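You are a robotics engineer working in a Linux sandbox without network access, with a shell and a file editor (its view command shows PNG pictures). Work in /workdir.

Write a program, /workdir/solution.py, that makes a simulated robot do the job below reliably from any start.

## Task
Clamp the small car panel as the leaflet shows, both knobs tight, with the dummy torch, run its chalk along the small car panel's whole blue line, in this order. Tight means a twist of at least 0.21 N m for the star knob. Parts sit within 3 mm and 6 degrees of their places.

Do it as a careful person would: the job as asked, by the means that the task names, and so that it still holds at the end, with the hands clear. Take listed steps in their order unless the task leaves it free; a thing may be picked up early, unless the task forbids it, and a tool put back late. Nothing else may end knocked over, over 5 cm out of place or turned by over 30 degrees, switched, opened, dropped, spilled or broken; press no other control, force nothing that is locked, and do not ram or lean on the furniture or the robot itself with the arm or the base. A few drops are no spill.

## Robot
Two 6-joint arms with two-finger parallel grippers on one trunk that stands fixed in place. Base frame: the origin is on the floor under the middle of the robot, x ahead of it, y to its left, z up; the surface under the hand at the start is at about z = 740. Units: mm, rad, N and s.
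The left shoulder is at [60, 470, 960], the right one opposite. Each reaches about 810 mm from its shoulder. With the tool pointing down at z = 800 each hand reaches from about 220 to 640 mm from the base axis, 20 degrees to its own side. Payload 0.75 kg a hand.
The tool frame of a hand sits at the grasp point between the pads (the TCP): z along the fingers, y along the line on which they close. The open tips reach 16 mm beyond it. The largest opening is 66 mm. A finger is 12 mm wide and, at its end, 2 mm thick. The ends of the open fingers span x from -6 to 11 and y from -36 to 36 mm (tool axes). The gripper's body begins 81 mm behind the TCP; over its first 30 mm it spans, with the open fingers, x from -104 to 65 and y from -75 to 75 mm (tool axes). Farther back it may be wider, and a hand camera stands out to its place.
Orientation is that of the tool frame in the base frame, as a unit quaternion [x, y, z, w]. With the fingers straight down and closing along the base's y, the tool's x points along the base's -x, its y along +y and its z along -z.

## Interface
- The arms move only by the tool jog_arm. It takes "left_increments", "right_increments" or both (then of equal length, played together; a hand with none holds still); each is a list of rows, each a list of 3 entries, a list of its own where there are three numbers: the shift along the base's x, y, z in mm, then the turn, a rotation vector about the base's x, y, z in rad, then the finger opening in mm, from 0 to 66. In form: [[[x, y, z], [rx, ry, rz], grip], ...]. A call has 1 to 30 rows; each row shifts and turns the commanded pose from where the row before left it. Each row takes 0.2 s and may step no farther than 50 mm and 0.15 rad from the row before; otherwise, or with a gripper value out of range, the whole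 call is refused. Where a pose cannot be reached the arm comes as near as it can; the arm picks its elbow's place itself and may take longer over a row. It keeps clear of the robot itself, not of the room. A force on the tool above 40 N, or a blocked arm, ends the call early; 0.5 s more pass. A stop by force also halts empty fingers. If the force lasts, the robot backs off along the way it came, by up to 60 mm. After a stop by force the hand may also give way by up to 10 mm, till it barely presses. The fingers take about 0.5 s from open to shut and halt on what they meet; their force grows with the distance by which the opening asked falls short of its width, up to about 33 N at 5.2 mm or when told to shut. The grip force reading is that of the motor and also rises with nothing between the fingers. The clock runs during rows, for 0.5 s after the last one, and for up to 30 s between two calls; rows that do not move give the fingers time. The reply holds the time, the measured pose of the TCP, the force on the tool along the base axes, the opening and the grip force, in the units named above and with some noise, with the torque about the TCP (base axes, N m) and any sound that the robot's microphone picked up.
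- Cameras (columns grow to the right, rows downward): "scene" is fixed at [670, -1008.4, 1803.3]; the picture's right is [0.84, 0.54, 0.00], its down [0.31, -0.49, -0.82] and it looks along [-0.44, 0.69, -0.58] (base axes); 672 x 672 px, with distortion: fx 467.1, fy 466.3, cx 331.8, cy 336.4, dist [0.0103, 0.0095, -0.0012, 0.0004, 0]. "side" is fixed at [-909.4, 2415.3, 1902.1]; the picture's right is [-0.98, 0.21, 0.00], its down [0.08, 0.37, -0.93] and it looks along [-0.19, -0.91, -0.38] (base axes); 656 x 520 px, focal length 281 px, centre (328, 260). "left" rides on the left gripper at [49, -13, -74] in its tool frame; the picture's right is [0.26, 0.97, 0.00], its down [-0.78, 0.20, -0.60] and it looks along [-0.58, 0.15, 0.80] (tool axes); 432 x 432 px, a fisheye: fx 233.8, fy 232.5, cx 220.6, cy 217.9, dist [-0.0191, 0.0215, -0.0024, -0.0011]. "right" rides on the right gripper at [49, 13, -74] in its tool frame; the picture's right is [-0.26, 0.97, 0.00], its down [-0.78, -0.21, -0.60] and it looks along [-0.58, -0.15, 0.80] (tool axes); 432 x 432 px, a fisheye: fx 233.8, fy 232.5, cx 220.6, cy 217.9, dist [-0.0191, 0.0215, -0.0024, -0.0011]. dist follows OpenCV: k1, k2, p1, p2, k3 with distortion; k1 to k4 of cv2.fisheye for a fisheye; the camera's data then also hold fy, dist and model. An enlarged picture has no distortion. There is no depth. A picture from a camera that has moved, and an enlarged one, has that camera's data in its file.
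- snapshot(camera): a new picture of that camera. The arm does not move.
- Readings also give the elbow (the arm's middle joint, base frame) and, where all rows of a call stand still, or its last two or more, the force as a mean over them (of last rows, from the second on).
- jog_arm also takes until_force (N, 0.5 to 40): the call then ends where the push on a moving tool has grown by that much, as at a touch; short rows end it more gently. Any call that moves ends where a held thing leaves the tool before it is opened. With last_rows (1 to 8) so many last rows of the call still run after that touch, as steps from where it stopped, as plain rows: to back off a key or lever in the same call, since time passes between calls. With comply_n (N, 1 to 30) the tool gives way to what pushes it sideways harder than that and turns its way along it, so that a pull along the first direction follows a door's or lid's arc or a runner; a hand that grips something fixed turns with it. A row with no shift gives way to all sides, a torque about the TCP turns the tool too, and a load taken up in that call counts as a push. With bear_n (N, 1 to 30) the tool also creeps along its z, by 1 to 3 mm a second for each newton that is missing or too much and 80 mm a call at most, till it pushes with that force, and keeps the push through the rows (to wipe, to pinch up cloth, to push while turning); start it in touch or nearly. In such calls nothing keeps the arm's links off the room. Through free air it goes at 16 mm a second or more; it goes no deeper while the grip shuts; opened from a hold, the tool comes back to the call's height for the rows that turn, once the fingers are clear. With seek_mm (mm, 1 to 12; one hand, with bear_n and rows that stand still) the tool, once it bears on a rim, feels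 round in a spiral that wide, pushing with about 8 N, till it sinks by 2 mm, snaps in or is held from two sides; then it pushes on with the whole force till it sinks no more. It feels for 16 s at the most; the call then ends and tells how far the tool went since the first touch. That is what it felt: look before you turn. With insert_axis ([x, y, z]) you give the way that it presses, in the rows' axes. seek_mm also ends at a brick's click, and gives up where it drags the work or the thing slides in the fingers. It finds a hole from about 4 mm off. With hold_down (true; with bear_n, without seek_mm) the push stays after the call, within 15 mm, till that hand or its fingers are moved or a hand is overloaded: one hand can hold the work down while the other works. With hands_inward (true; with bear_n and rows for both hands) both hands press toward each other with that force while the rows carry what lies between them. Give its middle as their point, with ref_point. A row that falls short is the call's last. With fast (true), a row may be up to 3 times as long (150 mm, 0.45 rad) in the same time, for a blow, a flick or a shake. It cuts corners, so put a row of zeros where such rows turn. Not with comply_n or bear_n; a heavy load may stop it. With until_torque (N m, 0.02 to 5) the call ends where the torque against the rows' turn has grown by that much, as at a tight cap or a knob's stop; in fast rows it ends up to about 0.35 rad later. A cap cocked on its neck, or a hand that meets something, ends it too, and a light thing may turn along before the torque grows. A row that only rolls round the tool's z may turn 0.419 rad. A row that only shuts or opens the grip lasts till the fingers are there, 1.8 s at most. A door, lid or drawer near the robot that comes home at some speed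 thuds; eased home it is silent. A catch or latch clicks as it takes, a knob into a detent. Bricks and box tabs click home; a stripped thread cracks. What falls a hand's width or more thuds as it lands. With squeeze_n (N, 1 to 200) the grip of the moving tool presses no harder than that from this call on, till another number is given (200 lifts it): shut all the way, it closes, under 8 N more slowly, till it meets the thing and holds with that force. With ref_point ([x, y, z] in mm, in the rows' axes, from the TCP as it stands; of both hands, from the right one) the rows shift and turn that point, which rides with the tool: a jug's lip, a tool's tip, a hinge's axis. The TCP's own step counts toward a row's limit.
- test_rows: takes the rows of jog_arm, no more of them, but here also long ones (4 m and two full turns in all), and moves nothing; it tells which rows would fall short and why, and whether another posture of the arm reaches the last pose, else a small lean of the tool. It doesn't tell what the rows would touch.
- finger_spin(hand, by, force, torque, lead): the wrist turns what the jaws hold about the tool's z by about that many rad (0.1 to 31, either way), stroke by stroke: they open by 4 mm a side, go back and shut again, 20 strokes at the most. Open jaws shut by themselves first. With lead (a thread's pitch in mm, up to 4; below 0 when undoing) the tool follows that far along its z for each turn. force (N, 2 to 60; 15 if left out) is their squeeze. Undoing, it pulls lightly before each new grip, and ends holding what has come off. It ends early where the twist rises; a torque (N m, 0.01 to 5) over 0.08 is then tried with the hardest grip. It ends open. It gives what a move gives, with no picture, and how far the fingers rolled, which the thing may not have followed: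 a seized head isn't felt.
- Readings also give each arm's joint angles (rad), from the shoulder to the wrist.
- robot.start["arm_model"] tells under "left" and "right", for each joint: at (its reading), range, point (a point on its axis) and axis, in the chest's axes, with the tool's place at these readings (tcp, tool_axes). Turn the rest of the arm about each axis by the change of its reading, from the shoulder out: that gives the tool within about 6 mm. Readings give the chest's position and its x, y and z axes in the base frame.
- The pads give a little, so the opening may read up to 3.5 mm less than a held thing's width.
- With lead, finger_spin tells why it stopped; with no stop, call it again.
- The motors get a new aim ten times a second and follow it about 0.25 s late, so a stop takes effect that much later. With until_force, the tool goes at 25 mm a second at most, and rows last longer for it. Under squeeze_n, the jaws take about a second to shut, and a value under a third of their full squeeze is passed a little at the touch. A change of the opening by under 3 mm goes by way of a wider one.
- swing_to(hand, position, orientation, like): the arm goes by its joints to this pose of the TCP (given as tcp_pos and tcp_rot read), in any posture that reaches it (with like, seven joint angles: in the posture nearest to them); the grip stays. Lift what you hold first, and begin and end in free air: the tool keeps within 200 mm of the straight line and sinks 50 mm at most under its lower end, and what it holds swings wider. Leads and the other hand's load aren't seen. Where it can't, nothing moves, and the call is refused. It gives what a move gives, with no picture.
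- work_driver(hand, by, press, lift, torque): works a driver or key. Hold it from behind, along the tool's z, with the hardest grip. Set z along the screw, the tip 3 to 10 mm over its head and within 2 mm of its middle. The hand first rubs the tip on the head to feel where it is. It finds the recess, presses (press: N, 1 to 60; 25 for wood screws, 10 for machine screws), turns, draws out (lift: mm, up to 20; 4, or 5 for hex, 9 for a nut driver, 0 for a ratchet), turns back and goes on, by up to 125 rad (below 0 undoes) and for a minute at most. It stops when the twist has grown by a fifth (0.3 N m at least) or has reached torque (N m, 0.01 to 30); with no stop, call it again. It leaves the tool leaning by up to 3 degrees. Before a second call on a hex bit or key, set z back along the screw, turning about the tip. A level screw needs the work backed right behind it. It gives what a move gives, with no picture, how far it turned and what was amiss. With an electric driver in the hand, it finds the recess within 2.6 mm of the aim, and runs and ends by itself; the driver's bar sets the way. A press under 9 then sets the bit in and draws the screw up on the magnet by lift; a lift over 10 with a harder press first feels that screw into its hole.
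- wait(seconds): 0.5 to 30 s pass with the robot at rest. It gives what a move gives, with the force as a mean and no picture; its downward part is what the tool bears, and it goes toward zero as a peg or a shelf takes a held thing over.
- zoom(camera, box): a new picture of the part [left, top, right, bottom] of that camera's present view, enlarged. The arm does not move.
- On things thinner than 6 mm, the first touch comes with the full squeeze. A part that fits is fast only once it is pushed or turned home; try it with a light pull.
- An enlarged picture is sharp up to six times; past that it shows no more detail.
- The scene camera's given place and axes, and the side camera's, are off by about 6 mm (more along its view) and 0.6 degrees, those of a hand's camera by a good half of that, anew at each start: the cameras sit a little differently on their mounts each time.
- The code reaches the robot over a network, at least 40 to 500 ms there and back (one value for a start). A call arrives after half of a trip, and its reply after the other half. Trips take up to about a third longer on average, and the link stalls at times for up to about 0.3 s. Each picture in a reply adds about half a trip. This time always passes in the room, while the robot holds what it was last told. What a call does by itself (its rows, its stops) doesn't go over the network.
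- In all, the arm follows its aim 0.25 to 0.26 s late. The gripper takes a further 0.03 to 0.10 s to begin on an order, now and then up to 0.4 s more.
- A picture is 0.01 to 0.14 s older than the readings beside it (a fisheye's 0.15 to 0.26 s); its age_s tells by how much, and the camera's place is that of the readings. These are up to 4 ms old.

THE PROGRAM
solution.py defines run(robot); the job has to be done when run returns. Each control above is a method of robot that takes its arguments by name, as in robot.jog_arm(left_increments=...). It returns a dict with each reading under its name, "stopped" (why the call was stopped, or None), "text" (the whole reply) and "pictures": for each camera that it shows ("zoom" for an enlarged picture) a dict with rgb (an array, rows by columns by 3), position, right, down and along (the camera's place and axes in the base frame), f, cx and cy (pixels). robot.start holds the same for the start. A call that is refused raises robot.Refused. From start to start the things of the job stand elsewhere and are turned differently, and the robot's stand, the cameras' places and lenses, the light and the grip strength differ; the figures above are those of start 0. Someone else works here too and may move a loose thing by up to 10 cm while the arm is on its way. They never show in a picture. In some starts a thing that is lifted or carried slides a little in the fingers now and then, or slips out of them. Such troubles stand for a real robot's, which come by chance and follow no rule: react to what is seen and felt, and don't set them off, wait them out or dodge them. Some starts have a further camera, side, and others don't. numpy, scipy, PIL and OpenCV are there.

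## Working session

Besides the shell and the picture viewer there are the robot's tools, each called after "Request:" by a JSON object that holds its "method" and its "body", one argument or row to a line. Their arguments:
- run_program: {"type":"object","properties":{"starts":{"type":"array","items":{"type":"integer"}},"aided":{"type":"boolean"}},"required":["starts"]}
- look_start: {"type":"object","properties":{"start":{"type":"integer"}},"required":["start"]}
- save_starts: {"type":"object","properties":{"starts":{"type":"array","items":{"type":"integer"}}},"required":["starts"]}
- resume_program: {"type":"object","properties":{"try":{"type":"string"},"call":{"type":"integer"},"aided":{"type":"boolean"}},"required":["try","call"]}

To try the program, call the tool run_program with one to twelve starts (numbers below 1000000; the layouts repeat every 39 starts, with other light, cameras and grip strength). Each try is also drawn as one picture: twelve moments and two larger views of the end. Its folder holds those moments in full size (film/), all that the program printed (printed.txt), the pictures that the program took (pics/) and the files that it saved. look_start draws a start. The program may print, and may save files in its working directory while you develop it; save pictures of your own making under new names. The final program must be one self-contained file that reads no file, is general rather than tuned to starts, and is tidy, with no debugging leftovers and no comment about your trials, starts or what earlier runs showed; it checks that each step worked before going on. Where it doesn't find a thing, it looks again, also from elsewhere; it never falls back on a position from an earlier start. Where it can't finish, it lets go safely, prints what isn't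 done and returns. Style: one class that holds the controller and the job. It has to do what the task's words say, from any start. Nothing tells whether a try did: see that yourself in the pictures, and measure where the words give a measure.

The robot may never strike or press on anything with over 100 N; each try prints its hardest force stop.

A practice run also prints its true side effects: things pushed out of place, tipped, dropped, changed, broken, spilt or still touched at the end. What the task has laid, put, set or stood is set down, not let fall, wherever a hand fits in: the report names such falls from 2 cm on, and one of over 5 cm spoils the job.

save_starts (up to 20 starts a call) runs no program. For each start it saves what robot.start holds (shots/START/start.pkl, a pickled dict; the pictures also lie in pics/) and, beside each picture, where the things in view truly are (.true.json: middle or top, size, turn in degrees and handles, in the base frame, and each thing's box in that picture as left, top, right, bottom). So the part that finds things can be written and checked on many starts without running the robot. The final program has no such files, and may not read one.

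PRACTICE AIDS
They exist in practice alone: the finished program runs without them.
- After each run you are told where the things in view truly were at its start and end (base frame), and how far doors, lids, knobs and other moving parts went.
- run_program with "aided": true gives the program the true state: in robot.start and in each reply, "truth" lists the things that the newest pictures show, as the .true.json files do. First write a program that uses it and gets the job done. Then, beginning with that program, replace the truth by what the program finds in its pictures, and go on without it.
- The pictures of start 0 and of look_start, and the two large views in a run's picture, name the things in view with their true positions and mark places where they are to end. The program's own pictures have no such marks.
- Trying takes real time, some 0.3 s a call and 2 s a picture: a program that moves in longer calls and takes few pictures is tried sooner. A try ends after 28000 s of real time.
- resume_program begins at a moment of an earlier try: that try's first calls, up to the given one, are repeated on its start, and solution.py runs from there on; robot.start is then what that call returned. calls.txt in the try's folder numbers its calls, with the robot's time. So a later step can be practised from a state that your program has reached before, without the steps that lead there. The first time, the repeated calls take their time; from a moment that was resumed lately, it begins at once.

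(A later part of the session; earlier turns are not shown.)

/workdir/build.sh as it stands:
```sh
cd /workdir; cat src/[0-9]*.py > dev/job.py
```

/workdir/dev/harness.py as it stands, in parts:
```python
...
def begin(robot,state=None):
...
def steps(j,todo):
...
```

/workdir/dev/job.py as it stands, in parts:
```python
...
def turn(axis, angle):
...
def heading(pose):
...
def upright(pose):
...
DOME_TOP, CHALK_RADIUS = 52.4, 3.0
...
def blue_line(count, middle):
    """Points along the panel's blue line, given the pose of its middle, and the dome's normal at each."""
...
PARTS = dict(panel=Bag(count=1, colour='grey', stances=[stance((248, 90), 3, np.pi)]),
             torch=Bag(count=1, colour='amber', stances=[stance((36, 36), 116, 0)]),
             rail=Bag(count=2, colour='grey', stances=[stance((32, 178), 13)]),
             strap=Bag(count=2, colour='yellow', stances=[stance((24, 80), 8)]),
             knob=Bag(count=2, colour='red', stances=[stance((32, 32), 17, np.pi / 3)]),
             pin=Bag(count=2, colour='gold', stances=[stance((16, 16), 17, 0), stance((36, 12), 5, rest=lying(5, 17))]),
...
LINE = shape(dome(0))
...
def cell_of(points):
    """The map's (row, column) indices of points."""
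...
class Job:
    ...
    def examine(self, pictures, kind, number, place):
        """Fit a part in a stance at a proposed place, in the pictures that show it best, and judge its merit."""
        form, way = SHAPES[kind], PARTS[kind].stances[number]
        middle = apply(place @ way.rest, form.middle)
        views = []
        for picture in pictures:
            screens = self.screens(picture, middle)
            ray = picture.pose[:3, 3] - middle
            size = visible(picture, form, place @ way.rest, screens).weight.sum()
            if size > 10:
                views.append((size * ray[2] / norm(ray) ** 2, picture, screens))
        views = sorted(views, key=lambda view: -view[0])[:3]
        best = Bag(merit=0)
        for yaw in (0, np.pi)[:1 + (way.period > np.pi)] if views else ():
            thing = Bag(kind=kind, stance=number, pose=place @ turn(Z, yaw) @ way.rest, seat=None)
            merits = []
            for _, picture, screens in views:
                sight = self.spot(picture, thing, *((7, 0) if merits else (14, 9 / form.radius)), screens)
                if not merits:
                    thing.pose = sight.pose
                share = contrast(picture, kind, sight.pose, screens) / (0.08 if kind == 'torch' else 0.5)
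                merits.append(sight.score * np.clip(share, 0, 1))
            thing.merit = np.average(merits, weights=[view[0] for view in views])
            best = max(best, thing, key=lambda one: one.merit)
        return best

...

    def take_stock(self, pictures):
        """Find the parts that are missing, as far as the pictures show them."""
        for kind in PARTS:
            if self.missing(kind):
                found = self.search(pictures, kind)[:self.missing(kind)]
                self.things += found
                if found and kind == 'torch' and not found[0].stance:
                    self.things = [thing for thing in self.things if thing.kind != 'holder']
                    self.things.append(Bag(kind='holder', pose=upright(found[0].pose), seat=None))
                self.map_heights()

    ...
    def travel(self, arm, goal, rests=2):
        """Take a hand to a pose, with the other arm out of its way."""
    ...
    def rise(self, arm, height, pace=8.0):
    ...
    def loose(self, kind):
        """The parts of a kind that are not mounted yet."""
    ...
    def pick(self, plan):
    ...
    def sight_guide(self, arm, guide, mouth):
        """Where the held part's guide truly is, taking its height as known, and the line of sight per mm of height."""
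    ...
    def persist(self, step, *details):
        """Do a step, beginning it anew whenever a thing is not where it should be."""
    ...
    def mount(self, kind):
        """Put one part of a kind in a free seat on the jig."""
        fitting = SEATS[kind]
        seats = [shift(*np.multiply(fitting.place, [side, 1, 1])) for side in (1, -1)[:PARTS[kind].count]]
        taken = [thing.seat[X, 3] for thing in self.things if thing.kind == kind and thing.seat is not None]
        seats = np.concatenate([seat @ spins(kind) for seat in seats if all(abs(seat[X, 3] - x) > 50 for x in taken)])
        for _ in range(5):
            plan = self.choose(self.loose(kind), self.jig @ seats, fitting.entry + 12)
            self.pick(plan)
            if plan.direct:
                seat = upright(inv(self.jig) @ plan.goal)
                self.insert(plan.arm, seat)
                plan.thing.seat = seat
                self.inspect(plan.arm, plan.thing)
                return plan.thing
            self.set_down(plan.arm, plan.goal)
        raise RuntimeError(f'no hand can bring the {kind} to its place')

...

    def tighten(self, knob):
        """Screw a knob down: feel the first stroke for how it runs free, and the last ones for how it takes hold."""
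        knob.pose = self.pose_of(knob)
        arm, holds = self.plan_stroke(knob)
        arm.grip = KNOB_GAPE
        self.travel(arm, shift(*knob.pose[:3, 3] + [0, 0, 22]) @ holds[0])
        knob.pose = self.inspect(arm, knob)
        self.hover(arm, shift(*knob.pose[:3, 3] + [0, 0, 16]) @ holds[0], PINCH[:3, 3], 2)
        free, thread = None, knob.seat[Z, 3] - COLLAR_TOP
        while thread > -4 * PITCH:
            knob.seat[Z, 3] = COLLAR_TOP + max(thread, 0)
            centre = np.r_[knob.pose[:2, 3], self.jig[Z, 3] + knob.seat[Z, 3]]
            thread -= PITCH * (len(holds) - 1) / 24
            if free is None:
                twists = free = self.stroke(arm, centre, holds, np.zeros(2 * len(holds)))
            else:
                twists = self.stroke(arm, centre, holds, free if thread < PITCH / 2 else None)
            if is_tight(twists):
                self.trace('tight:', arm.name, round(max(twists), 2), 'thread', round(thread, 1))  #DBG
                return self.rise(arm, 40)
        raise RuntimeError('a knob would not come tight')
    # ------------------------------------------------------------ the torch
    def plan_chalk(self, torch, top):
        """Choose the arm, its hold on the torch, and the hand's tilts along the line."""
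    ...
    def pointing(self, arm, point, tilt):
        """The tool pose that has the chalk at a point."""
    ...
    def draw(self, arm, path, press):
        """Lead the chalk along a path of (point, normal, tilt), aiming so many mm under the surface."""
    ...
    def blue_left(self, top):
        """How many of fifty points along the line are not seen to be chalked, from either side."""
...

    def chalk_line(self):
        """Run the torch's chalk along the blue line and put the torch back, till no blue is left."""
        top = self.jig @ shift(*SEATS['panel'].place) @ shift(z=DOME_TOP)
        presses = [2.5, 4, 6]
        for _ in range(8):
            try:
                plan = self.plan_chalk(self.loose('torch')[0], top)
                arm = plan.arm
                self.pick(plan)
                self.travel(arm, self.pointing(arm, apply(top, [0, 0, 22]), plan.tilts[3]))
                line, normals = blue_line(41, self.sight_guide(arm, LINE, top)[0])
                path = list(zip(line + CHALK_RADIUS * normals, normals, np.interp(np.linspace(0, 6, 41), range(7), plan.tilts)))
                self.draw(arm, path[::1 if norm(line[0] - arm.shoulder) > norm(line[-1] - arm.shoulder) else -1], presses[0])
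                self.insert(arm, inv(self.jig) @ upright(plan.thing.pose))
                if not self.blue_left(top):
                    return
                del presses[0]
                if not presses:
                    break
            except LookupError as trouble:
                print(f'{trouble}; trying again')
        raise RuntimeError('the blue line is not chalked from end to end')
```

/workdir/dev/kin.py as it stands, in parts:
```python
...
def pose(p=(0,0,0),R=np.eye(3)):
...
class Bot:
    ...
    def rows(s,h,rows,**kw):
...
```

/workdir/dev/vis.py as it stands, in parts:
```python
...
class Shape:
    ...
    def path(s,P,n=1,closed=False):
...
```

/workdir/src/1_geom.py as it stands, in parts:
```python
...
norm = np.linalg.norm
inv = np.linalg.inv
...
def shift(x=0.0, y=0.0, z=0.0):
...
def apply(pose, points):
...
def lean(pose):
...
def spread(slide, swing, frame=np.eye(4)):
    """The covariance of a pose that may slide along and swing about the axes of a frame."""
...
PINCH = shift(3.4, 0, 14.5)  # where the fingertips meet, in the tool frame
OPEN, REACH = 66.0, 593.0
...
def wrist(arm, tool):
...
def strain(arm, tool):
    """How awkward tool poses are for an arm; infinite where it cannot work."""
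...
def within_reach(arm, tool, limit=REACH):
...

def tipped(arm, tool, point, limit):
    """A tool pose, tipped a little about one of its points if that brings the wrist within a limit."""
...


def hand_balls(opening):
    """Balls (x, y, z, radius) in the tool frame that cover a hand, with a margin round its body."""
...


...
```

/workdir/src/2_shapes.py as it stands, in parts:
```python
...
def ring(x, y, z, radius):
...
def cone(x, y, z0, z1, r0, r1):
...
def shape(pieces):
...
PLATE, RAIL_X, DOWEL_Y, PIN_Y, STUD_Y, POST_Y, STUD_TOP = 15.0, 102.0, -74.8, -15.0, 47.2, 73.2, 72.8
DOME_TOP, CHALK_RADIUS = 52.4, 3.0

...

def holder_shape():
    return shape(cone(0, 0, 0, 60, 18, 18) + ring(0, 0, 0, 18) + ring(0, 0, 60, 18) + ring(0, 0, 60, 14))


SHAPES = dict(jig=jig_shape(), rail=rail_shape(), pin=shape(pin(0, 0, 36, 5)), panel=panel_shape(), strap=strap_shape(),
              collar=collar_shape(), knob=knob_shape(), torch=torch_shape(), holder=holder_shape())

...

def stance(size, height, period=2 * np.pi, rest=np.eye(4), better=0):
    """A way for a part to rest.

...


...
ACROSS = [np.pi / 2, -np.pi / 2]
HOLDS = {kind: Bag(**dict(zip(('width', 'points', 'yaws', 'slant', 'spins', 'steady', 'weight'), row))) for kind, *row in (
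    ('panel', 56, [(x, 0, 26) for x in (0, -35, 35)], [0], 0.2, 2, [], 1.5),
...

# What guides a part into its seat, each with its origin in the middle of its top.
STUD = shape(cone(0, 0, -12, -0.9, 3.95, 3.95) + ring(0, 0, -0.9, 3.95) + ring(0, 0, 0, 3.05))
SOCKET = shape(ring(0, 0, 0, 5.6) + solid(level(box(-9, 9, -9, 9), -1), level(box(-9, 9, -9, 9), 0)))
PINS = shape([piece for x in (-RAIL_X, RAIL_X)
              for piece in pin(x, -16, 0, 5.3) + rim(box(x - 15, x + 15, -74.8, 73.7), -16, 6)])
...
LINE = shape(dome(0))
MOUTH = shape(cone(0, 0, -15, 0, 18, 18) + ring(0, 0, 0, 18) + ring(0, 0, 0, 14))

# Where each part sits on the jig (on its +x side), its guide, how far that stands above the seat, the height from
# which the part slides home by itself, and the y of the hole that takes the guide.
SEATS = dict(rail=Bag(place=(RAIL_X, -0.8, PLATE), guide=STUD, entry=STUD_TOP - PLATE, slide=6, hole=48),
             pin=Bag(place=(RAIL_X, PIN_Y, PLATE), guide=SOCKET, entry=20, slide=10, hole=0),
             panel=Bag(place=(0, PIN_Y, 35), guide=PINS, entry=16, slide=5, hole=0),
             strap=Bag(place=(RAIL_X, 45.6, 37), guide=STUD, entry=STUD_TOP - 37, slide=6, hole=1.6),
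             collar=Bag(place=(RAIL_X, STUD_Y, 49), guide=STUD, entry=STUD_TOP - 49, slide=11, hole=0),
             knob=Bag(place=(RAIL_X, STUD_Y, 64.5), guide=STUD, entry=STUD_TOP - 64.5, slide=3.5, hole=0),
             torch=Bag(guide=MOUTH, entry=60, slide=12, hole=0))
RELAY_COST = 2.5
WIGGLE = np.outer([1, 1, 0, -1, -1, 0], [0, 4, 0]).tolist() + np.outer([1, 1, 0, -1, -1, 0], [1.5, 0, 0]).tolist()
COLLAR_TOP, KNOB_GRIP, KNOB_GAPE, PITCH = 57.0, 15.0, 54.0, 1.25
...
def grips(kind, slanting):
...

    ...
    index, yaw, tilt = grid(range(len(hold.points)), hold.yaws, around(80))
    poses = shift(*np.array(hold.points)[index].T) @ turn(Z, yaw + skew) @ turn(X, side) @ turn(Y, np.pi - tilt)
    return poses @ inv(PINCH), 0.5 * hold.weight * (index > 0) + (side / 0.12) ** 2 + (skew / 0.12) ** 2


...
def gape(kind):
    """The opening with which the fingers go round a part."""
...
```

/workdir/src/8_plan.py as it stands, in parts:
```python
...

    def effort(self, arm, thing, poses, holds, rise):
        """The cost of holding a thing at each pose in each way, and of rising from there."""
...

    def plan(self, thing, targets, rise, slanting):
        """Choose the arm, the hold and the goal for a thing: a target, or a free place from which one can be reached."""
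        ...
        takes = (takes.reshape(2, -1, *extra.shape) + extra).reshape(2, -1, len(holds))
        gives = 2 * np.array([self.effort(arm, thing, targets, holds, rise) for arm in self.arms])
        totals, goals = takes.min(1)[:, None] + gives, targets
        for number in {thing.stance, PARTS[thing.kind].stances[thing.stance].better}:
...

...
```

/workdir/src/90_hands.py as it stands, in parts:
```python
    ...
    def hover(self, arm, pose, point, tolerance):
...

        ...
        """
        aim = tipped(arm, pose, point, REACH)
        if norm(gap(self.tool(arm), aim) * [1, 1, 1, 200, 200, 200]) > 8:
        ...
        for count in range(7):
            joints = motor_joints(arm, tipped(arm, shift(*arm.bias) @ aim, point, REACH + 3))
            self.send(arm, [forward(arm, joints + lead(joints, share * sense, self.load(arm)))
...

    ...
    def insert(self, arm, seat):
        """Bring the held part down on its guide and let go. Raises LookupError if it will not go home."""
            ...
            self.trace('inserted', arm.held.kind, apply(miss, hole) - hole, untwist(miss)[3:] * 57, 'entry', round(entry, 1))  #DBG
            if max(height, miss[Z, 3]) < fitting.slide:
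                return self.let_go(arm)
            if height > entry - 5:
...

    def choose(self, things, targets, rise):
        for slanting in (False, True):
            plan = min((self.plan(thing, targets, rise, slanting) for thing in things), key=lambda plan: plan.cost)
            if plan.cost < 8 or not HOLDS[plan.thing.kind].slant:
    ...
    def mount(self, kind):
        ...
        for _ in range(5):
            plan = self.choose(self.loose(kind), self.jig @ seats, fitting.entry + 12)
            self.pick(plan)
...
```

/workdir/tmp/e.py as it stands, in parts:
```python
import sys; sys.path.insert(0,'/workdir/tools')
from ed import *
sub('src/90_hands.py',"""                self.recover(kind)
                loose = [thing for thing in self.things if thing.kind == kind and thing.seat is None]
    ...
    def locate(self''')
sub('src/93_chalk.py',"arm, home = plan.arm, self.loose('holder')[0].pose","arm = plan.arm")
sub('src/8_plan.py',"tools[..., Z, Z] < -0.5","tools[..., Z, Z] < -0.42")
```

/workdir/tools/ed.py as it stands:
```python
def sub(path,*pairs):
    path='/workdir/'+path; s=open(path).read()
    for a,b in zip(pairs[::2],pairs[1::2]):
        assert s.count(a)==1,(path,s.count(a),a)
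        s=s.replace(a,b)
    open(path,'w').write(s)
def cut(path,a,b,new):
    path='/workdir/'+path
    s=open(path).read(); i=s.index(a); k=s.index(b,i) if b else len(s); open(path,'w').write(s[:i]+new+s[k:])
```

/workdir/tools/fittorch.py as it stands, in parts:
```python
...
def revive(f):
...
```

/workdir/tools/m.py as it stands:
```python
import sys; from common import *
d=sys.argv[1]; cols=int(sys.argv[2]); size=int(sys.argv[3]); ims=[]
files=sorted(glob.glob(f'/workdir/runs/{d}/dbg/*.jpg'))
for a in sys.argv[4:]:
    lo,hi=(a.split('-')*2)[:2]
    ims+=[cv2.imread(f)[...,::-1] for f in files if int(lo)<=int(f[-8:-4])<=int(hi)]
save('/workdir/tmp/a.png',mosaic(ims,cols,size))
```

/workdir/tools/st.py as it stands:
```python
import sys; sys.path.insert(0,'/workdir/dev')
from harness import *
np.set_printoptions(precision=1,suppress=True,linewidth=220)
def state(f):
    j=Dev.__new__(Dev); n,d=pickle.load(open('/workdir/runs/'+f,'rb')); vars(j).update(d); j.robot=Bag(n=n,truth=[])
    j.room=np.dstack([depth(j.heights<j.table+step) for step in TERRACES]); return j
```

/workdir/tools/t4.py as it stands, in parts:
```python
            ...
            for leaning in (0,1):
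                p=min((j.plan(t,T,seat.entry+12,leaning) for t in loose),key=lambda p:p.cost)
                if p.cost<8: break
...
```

```bash
cd /workdir/tools && cat > /tmp/e2.py <<'E'
import sys; sys.path.insert(0,'/workdir/tools')
from ed import *
cut('src/1_geom.py','def tipped','def hand_balls','''def tipped(arm, tools, point, limit=REACH - 2, most=0.2):
    """Tool poses, tipped about one of their points, by an angle at most, till the wrist is within a limit."""
    pivot, place = apply(tools, point), wrist(arm, tools)
    reach = norm(place, axis=-1, keepdims=True)
    axis = np.cross(place, arm.shoulder - pivot) / reach
    gain = norm(axis, axis=-1, keepdims=True)
    swing = np.clip((reach - limit) / gain, 0, most) * axis / gain
    result = tools.copy()
    result[..., :3, :3] = Rotation.from_rotvec(swing).as_matrix() @ tools[..., :3, :3]
    result[..., :3, 3] += pivot - apply(result, point)
    return result


''')
cut('src/8_plan.py','    def effort','    def plan(','''    def effort(self, arm, thing, poses, holds, rise, tip=0.0):
        """The cost of holding a thing at each pose in each way, tipped so far if need be, and of rising from there."""
        tools = poses[..., None, :, :] @ holds
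        floor = np.broadcast_to(self.ground[cell_of(poses[..., :2, 3])][..., None], tools.shape[:-2])
        balls = hand_balls(gape(thing.kind))
        cost = np.where(tools[..., Z, Z] < -0.42, (tools[..., Z, X] + 0.3) ** 2 + 4 * tools[..., Z, Y] ** 2, np.inf)
        for tool in self.failures:
            cost += 3.0 * (norm((tools - tool) * [1, 1, 1, 0.02], axis=(-1, -2)) < 0.6)
        fine = np.isfinite(cost)
        if tip:
            eased = tipped(arm, tools[fine], PINCH[:3, 3], most=tip)
            cost[fine] += 2 * (lean(inv(tools[fine]) @ eased) / tip) ** 2
            tools[fine] = eased
        cost[fine] += (strain(arm, tools[fine]) + strain(arm, shift(z=rise) @ tools[fine])) / 2
        fine = np.isfinite(cost)
        lowest = (apply(tools[fine], balls[:, :3])[..., Z] - balls[:, 3]).min(-1) - floor[fine]
        gaps = np.min([self.gaps(arm, shift(z=z) @ tools[fine], balls, floor[fine], thing) for z in (0, 20)], 0)
        cost[fine] += np.where(gaps < -5, np.inf, (np.maximum(5 - gaps, 0) / 3) ** 2).sum(0)
        cost[fine] += np.where(lowest < -1.5, np.inf, 2 * np.maximum(1 - lowest, 0))
        return cost

''')
sub('src/8_plan.py','def plan(self, thing, targets, rise, slanting):','def plan(self, thing, targets, slanting):',
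'''        gives = 2 * np.array([self.effort(arm, thing, targets, holds, rise) for arm in self.arms])
''','''        seat = SEATS[thing.kind]
        gives = 2 * np.array([self.effort(arm, thing, targets, holds, seat.entry + 12, seat.tip) for arm in self.arms])
''')
sub('src/90_hands.py','def choose(self, things, targets, rise):','def choose(self, things, targets):','self.plan(thing, targets, rise, slanting)','self.plan(thing, targets, slanting)',
'self.jig @ seats, fitting.entry + 12)','self.jig @ seats)',
'aim = tipped(arm, pose, point, REACH)','aim = within_reach(arm, tipped(arm, pose, point))',
'tipped(arm, shift(*arm.bias) @ aim, point, REACH + 3))','tipped(arm, shift(*arm.bias) @ aim, point, REACH + 2))',
'''            if max(height, miss[Z, 3]) < fitting.slide:
''','''            landed = apply(miss, SHAPES[thing.kind].corners)[:, Z].min() < 2 and height < entry - 7
            if landed or max(height, miss[Z, 3]) < fitting.slide:
''')
cut('src/2_shapes.py','# Where each part sits','RELAY_COST','''# Where each part sits on the jig (on its +x side), its guide, how far that stands above the seat, the height from
# which the part slides home by itself, how far it may be tipped, and the y of the hole that takes the guide.
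SEATS = table('place guide entry slide tip hole',
              rail=((RAIL_X, -0.8, PLATE), STUD, STUD_TOP - PLATE, 6, 0.04, 48),
              pin=((RAIL_X, PIN_Y, PLATE), SOCKET, 20, 10, 0.05, 0),
              panel=((0, PIN_Y, 35), PINS, 16, 5, 0.17, 0),
              strap=((RAIL_X, 45.6, 37), STUD, STUD_TOP - 37, 6, 0.06, 1.6),
              collar=((RAIL_X, STUD_Y, 49), STUD, STUD_TOP - 49, 11, 0.1, 0),
              knob=((RAIL_X, STUD_Y, 64.5), STUD, STUD_TOP - 64.5, 3.5, 0.03, 0),
              torch=(None, MOUTH, 60, 12, 0, 0))
''')
cut('src/2_shapes.py','HOLDS = {','# What guides','''HOLDS = table('width points yaws slant spins steady weight',
              panel=(56, [(x, 0, 24) for x in (0, -20, 20, -35, 35)], [0], 0.2, 2, [], 1.5),
              torch=(25, [(0, 0, 105)], [0], 0, 24, [Z], 0.7),
              rail=(30, [(0, y, 12) for y in (5, -20, 30, -40, 45, -55, 60)], ACROSS, 0.3, 1, [Y], 2.7),
              strap=(24, [(0, y, 7) for y in (3, -18, 18, 33)], ACROSS, 0.3, 1, [Y], 0.6),
              knob=(32, [(0, 0, 16)], [0], 0, 24, [], 0.2),
              pin=(10, [(0, 0, 24)], [0], 0, 24, [Z], 0.2),
              collar=(22, [(0, 0, 5)], [0], 0, 24, [Z], 0.2))

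''')
sub('src/2_shapes.py','def stance(size','''def table(columns, **rows):
    return {kind: Bag(**dict(zip(columns.split(), row))) for kind, row in rows.items()}


def stance(size''',
'''    poses = shift(*np.array(hold.points)[index].T) @''','''    points = np.array(hold.points)[index]
    poses = shift(*points.T) @''',
'0.5 * hold.weight * (index > 0) +','(norm(points - points[0], axis=1) / 25) ** 2 +')
sub('tools/t4.py','T,seat.entry+12,leaning','T,leaning')
E
python3 /tmp/e2.py && sh ../build.sh && (python3 t4.py 8 17 5 1 > /tmp/a.txt 2>&1 & python3 t4.py 13 15 18 9 > /tmp/b.txt 2>&1; wait; cat /tmp/a.txt /tmp/b.txt | sed "s/'tilt', //g;s/[(),']//g;s/np.int64//g" | cut -c1-330 | head -40)
```

```text
8 20s ra:L-27/2 ra:L14/7> ra:R54/5 pi:L23/5 pi:L23/13> pi:R54/10 pa:L45/12[0 0 6] st:R18/3> st:L18/0 st:R50/3 co:L18/0 co:R41/3 kn:R41/0 right 6.7 60 40 knob?
17 31s ra:L14/0 ra:L9/12> ra:L50/9 pi:L0/2 pi:L41/8 pa:L23/0 st:L14/0 st:R18/8> st:L50/6 co:R18/3> co:L18/0 co:R27/5> co:L36/2 kn:L36/0 left 6.1 60 34 kn:R45/1 left 1.5 240 17
5 6s ra:L36/1 ra:L45/9[0 0 9]> ra:R41/1 pi:R5/2 pin? pa:L50/3 st:R23/0 st:R9/5> st:L45/2 co:R23/0 co:R14/5> co:L36/2 kn:R23/0 right 3.3 120 34 kn:R23/3> kn:L36/0 left 6.5 60 40
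1 11s ra:L9/0 ra:L9/3> ra:L50/1 pi:L27/4> pi:L0/2 pi:L50/9> pi:R23/5 pa:L18/0 st:L36/3 st:R45/3 co:L18/0 co:R41/3 kn:R41/0 left 6.4 60 40 kn:R36/3> kn:L18/0 left 1.7 240 0
13 13s ra:L14/0 ra:L9/3> ra:R41/0 pi:L5/3 pi:R32/6 pa:L41/1 st:R18/3> st:L27/0 st:R-13/22[-1 17  8]> st:R45/2 co:L27/0 co:R36/2 kn:R41/0 right 6.7 60 46 kn:R18/3> kn:L27/0 left 3.6 120 40
15 9s ra:L36/0 ra:L18/3> ra:R18/0 pi:R0/2 pi:L18/4 pa:L50/4 st:R14/0 st:R23/4> st:L45/1 co:R18/0 co:L36/2 kn:R18/0 right 3.1 120 29 kn:R27/3> kn:L41/0 left 6.6 60 40
18 12s ra:L27/1 ra:L9/5> ra:L50/2 pi:R0/2 pi:R54/12 pa:L45/13 st:R27/1 st:R5/4> st:L45/1 co:R27/0 co:R18/4> co:L36/2 kn:R18/0 left 3.1 120 29 kn:R27/3> kn:L41/0 left 6.7 60 46
9 12s ra:L14/0 ra:L-23/4> ra:R41/1 pi:L0/2 pi:L18/6> pi:R14/4 pa:L36/0 st:R41/1 st:R45/5> st:L27/0 co:R32/1 co:R18/3> co:L27/0 kn:L23/0 left 3.7 120 40 kn:R32/0 right 6.2 60 34
```

```bash
cd /workdir && cat > /tmp/e3.py <<'E'
import sys; sys.path.insert(0,'/workdir/tools')
from ed import *
sub('src/92_knob.py','''    def tighten(self, knob):
        """Screw a knob down: feel the first stroke for how it runs free, and the last ones for how it takes hold."""
        knob.pose''','''    def tighten(self):
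        """Screw a knob down: feel the first stroke for how it runs free, and the last ones for how it takes hold."""
        slack = [thing for thing in self.mounted('knob') if not thing.tight]
        knob = slack[-1] if slack else self.mount('knob')
        knob.pose''','''                return self.rise(arm, 40)
''','''                knob.tight = True
                return self.rise(arm, 40)
''')
sub('src/7_find.py',', seat=None)\n            merits',', seat=None, tight=False)\n            merits',
'''    def take_stock''','''    def mounted(self, kind):
        return [thing for thing in self.things if thing.kind == kind and thing.seat is not None]

    def take_stock''',
'''pose=upright(found[0].pose), seat=None))''','''pose=shift(*foot, self.ground[cell_of(foot)]), seat=None))''',
'''                    self.things = [thing for''','''                    foot = found[0].pose[:2, 3]
                    self.things = [thing for''')
sub('src/90_hands.py',"for thing in self.things if thing.kind == kind and thing.seat is not None]\n        seats","for thing in self.mounted(kind)]\n        seats")
cut('src/93_chalk.py','    def chalk_line',None,'''    def use_torch(self, top, press):
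        """Take the torch, run its chalk along the line and put it back."""
        plan = self.plan_chalk(self.loose('torch')[0], top)
        arm = plan.arm
        self.pick(plan)
        holder = next(thing for thing in self.things if thing.kind == 'holder')
        holder.pose[:2, 3] = plan.thing.pose[:2, 3]
        self.travel(arm, self.pointing(arm, apply(top, [0, 0, 22]), plan.tilts[3]))
        line, normals = blue_line(41, self.sight_guide(arm, LINE, top)[0])
        path = list(zip(line + CHALK_RADIUS * normals, normals, np.interp(np.linspace(0, 6, 41), range(7), plan.tilts)))
        self.draw(arm, path[::1 if norm(line[0] - arm.shoulder) > norm(line[-1] - arm.shoulder) else -1], press)
        self.insert(arm, inv(self.jig) @ holder.pose @ turn(Z, heading(plan.thing.pose)))

    def chalk_line(self):
        """Chalk the blue line till no blue is left."""
        top = self.jig @ shift(*SEATS['panel'].place) @ shift(z=DOME_TOP)
        for press in (2.5, 4, 6):
            self.persist(self.use_torch, top, press)
            if not self.blue_left(top):
                return
        raise RuntimeError('the blue line is not chalked from end to end')
''')
E
python3 /tmp/e3.py && sh build.sh && cat > solution.py <<'E'
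import sys; sys.path.insert(0,'/workdir/dev')
from harness import *
def run(robot):
    j=begin(robot)
    todo=[('survey',j.survey)]+[(k+str(i+1),lambda k=k:j.persist(j.mount,k)) for k in list(SEATS)[:6] for i in range(PARTS[k].count)]
    todo+=[('tight%d'%(i+1),lambda:j.persist(j.tighten)) for i in range(2)]+[('chalk',j.chalk_line)]
    steps(j,todo)
E
cp solution.py dev/full.py; cat > solution.py <<'E'
import sys; sys.path.insert(0,'/workdir/dev')
from harness import *
def run(robot):
    j=begin(robot,'020_start11/mark_collar2.pkl'); j.failures=[]
    for a in j.arms: a.jolted=False
    for t in j.things: t.tight=False
    todo=[(k+str(i+1),lambda k=k:j.persist(j.mount,k)) for k in ['knob'] for i in range(PARTS[k].count)]
    todo+=[('tight%d'%(i+1),lambda:j.persist(j.tighten)) for i in range(2)]+[('chalk',j.chalk_line)]
    steps(j,todo)
E
python3 -m pyflakes dev/job.py 2>&1 | head
```

```text
python3.13: No module named pyflakes
```

Request:
{"method": "resume_program", "body": {
  "try": "020_start11",
  "call": 540,
  "aided": true
}}

```text
start 11: the program ran to its end; ended at 1817 s after 517 calls; force stops 0; side effects: none; picture: runs/030_start11/film.png
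truly, at the start (base frame, mm): trim jig middle [520.0, 89.0, 777.0], turned 89.0 degrees; jig rail middle [393.0, 486.0, 756.0], turned -94.0 degrees; locating pin middle [325.0, 101.0, 758.0], turned 115.0 degrees; jig rail middle [387.0, 411.0, 756.0], turned -94.0 degrees; locating pin middle [276.0, 135.0, 758.0], turned -119.0 degrees; small car panel middle [535.0, 404.0, 771.0], turned -94.0 degrees; jig strap middle [463.0, -343.0, 746.0], turned -69.0 degrees; jig strap middle [299.0, 14.0, 746.0], turned 77.0 degrees; thrust collar middle [435.0, -232.0, 749.0], turned 95.0 degrees; thrust collar middle [396.0, -177.0, 749.0], turned -176.0 degrees; star knob middle [372.0, 162.0, 751.0], turned 22.0 degrees; star knob middle [351.0, -55.0, 751.0], turned 134.0 degrees; dummy torch middle [504.0, -225.0, 810.0], turned -90.0 degrees; blue clamp tray middle [420.0, -185.0, 772.0], turned -90.0 degrees; blue panel tray middle [435.0, 412.0, 749.0], turned -94.0 degrees; black plug middle [493.0, -495.0, 749.0], turned -90.0 degrees
truly, at the end (base frame, mm): trim jig middle [520.0, 89.0, 777.0], turned 89.0 degrees; jig rail middle [522.0, 191.0, 766.0], turned 89.0 degrees; locating pin middle [534.0, -14.0, 773.0], turned 131.0 degrees; jig rail middle [520.0, -14.0, 766.0], turned 89.0 degrees; locating pin middle [536.0, 190.0, 773.0], turned 88.0 degrees; small car panel middle [535.0, 88.0, 801.0], turned 90.0 degrees; jig strap middle [474.0, -13.0, 783.0], turned 89.0 degrees; jig strap middle [476.0, 191.0, 783.0], turned 89.0 degrees; thrust collar middle [471.0, -13.0, 793.0], turned 155.0 degrees; star knob middle [472.0, -12.0, 808.0], turned -73.0 degrees; star knob middle [475.0, 192.0, 808.0], turned 65.0 degrees; dummy torch middle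 [504.0, -225.0, 810.0], turned -90.0 degrees; jig leaflet middle [759.0, 23.0, 873.0], turned -89.0 degrees; black hose middle [358.0, -545.0, 744.0]; black plug middle [493.0, -495.0, 749.0], turned -90.0 degrees; blue panel tray middle [435.0, 412.0, 749.0], turned -94.0 degrees
MARK knob1 call 573
MARK knob2 call 617
MARK tight1 call 769
MARK tight2 call 909
MARK chalk call 1057
```

```bash
cd /workdir; python3 tools/sm.py 030; grep "twists\|tight:\|chalked\|inspect\|inserted" runs/030_start11/log.txt | cut -c1-260; grep "held torch" runs/030_start11/log.txt | awk 'NR%6==1' | cut -c1-100; cp dev/full.py solution.py
```

```text
11: | knoL18/0.0 0 | knoL27/0.1 9 8 2 | tight right 0.4 thread -0.4 | tight left 0.38 thread -0.8 | chaR32/1.1 GUIDE0.25 2 blue1 blue0 t=1817
568 880 inserted knob [-0.4  1.7  0.2] [-0.  -0.3  0.6] entry 8.3
572 885 inspect knob 0.89 [ 0.6  1.6  0.7  0.8 -0.1  0.8]
598 926 inserted knob [-0.9  0.   9.2] [-0.1  2.5 -0. ] entry 8.3
605 935 inserted knob [-0.4  0.3  8.2] [1.3 1.4 1.3] entry 8.3
612 944 inserted knob [-2.2 -0.1  2.1] [-0.8  7.9  0.9] entry 8.3
616 950 inspect knob 0.85 [-2.2  1.2  0.4 -0.   0.6  2.2]
622 963 inspect knob 0.85 [-0.2 -1.   2.  -0.2 -0.3  2.3]
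641 992   twists [0.13, 0.1, 0.15, 0.08, 0.12, 0.11, 0.08, 0.06, 0.07, 0.1, 0.06, 0.07, 0.06, 0.11, 0.09, 0.1]
736 1247   twists [0.07, 0.0, -0.02, 0.05, -0.01, -0.02, -0.03, -0.01, 0.02, -0.04, 0.0, -0.02, 0.03, -0.01, 0.02, 0.0]
756 1279   twists [0.01, 0.0, -0.01, 0.05, -0.03, -0.01, 0.0, -0.02, 0.01, -0.02, 0.01, -0.02, 0.02, -0.03, 0.01, 0.03]
766 1297   twists [0.04, 0.09, 0.13, 0.28, 0.32, 0.4]
767 1299 tight: right 0.4 thread -0.4
774 1313 inspect knob 0.86 [ 0.5 -1.2  0.8 -0.8  0.   0.8]
809 1364   twists [0.12, 0.12, 0.11, 0.1, 0.11, 0.1, 0.06, 0.11, 0.06, 0.13, 0.1, 0.06, 0.05, 0.11, 0.11, 0.07, 0.05, 0.06, 0.06, 0.08, 0.06, 0.09, 0.06, 0.09, 0.12, 0.11, 0.15, 0.08, 0.09, 0.12, 0.1, 0.11]
895 1592   twists [0.03, -0.03, 0.0, 0.02, 0.01, 0.05, 0.06, 0.06, 0.07, 0.01, 0.03, 0.0, 0.05, -0.06, -0.04, -0.03, 0.02, 0.02, 0.0, -0.06, -0.01, -0.03, -0.02, -0.02, -0.09, -0.07, -0.08, 0.03, 0.03, -0.03, -0.01, 0.02]
906 1613   twists [0.05, 0.02, 0.11, 0.22, 0.32, 0.38]
907 1615 tight: left 0.38 thread -0.8
1046 1787 inserted torch [1.2 0.3 2.2] [ 0.3 -0.6 -0. ] entry 60
1051 1799 chalked 0.78 #################################################.
1056 1814 chalked 0.84 ##################################################
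928 1650 held torch 0.71 [-0.6 -0.2  0.1  0.2 -1.1 -0.1] w 24.3 1
943 1671 held torch 0.67 [-0.6 -0.1  0.1 -0.  -3.6  0. ] w 24.3 0
955 1683 held torch 0.67 [-0.5 -0.2 -0.  -0.1 -3.9  0. ] w 24.3 3
967 1696 held torch 0.69 [-0.6 -0.1  0.1 -0.1 -4.5  0.1] w 24.3 3
979 1709 held torch 0.68 [-0.6 -0.2  0.1 -0.1 -4.6  0.1] w 24.3 5
991 1721 held torch 0.68 [-0.6 -0.2 -0.  -0.1 -4.7  0.1] w 24.3 4
1003 1734 held torch 0.67 [-0.6 -0.2  0.  -0.2 -4.6  0.1] w 24.3 0
1015 1746 held torch 0.68 [-0.7 -0.2  0.1 -0.2 -4.6  0.1] w 24.3 1
```

View /workdir/runs/030_start11/film.png

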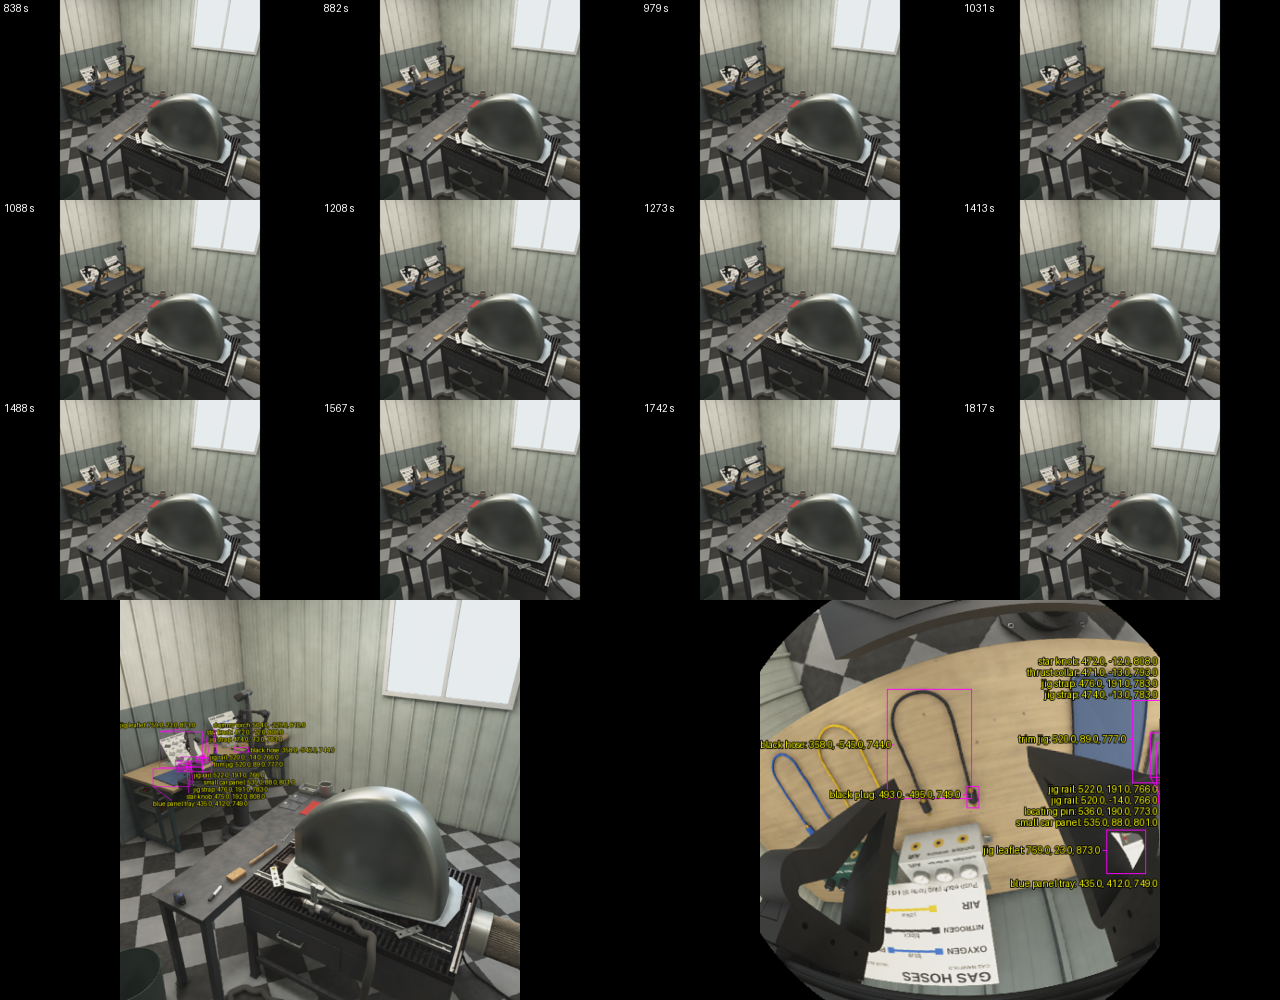

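```bash
cd /workdir && grep -n "guide" runs/030_start11/log.txt | tail -2; cd tools; python3 m.py 030_start11 3 420 929-932 1051 1056 1025-1030; grep "draw" ../runs/030_start11/log.txt | awk 'NR%4==0' | cut -c1-110
```

```text
166:931 1654 guide 0.92 108 [-0.8 -1.8  0. ]
258:1025 1761 guide 0.25 43 [-0.3 -2.1  0. ]
941 1669   draw [ 1.8 -3.6  3.3] 1.9 bias [ 3.5 -1.9  3.4] sense [ 0.7 -1.   1. ] [ 6.   9.4 -3.2]
949 1677   draw [-2.3  1.5 -1.1] -0.1 bias [ 3.8 -1.4  3.1] sense [-0.8 -1.   1. ] [ 6.1  8.1 -1.9]
957 1685   draw [-0.1 -0.   0. ] -0.1 bias [ 2.9 -1.1  2.9] sense [-1. -1.  1.] [ 6.2  8.3 -1.8]
965 1694   draw [ 0.3 -0.6  0.2] 0.1 bias [ 2.  -0.8  2.7] sense [-1. -1.  1.] [ 5.4  8.1 -1.6]
973 1702   draw [-0.2  0.5 -0.1] 0.6 bias [ 1.9 -1.2  2.9] sense [-1. -1.  1.] [ 5.1  6.  -0.8]
981 1711   draw [ 0.4 -1.4 -0.1] 0.4 bias [ 1.7 -1.3  2.8] sense [-1. -1.  1.] [ 5.6  7.3 -1.7]
989 1719   draw [ 0.8 -1.2 -0.3] 0.5 bias [ 1.7 -2.1  2.7] sense [-1. -1.  1.] [ 5.8  7.3 -1.4]
997 1727   draw [-0.1 -0.9 -0.4] 0.7 bias [ 0.8 -2.1  2.7] sense [-1. -1.  1.] [ 6.5  6.7 -0.9]
1005 1736   draw [0.  1.3 0.9] 0.7 bias [ 0.5 -1.1  3.3] sense [-1. -1.  1.] [ 4.2  3.6 -2.1]
1013 1744   draw [-0.2 -0.7 -0.6] 0.6 bias [-0.5 -2.1  2.5] sense [-1. -1.  1.] [ 4.   5.9 -2.3]
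1021 1752   draw [0.2 0.6 0.6] 0.9 bias [-0.1 -1.4  3.2] sense [-1. -1.  1.] [ 4.   5.7 -2.5]
```

View /workdir/tmp/a.png

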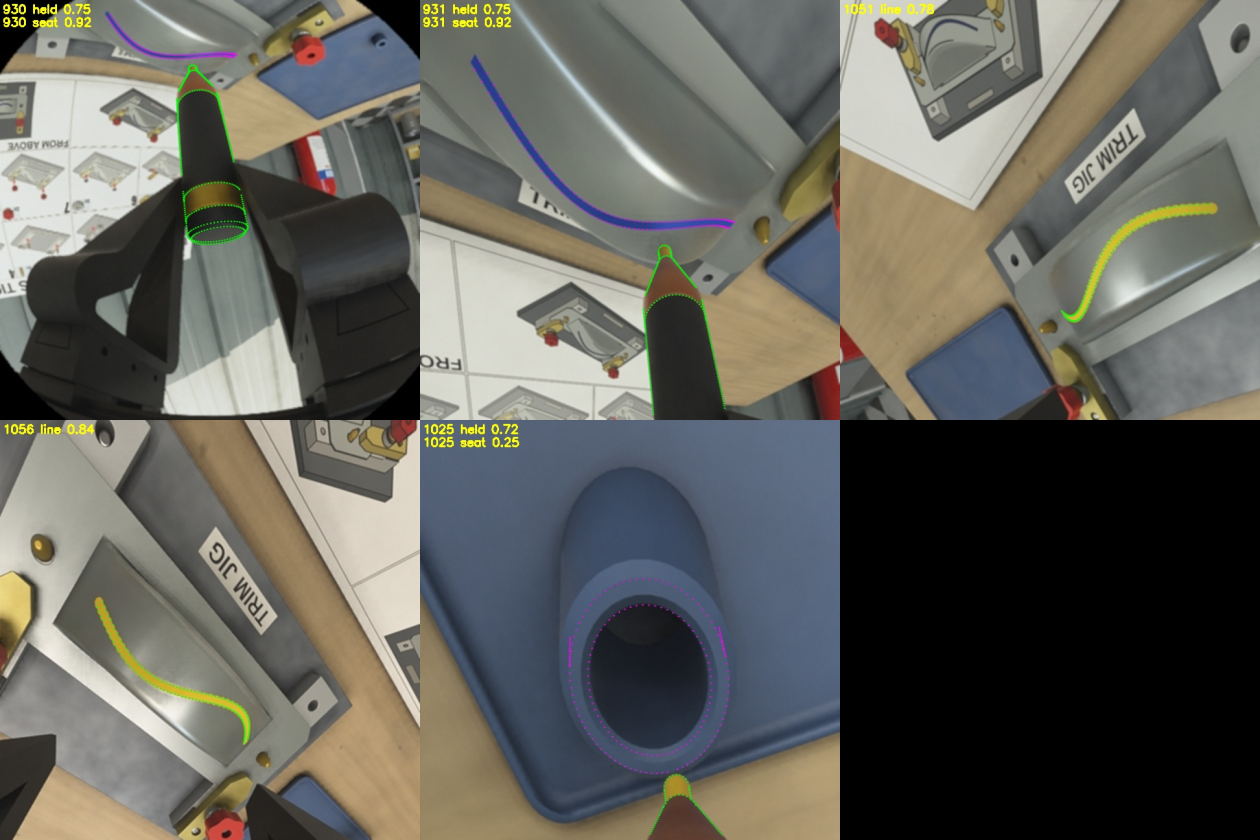

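```bash
cd /workdir/tools && cat > t7.py <<'E'
from fittorch import *
D=revive('030_start11/dbg/1024_seat.pkl'); p=D['pictures'][-1]; R=[]
for ro in (19,19.5,20,20.5):
  for ri in (13.5,14,14.5):
   for h in (55,60,65):
    f=shape(cone(0,0,-h,0,ro,ro)+ring(0,0,0,ro)+ring(0,0,0,ri)+ring(0,0,-h,ro))
    s=fit([p],f,D['sight'].pose,spread([3,3,3],.001),(3,2,1,.5,.3)); R.append((round(s.score,2),ro,ri,h,s.pose[:3,3].round(1).tolist()))
for r in sorted(R)[-4:]: print(r)
E
python3 t7.py
```

```text
(np.float64(0.48), 20.5, 13.5, 60, [509.4, -224.2, 798.9])
(np.float64(0.49), 20, 13.5, 60, [508.0, -223.9, 802.3])
(np.float64(0.52), 20.5, 13.5, 55, [509.1, -224.1, 799.4])
(np.float64(0.57), 20, 13.5, 55, [507.9, -223.9, 802.6])
```

```bash
cd /workdir/tools && python3 - <<'E'
from ed import *
sub('src/2_shapes.py','shape(cone(0, 0, 0, 60, 18, 18) + ring(0, 0, 0, 18) + ring(0, 0, 60, 18) + ring(0, 0, 60, 14))','shape(cone(0, 0, top - HOLDER, top, 20, 20) + ring(0, 0, top, 20) + ring(0, 0, top, 13.5))',
'def holder_shape():','def holder_shape(top):','holder=holder_shape())','holder=holder_shape(HOLDER))',
'shape(cone(0, 0, -15, 0, 18, 18) + ring(0, 0, 0, 18) + ring(0, 0, 0, 14))','holder_shape(0)','MOUTH, 60, 12','MOUTH, HOLDER, 12',
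'DOME_TOP, CHALK_RADIUS = 52.4, 3.0','DOME_TOP, CHALK_RADIUS, HOLDER = 52.4, 3.0, 55.0')
E
sh ../build.sh
```

```text
(no output)
```

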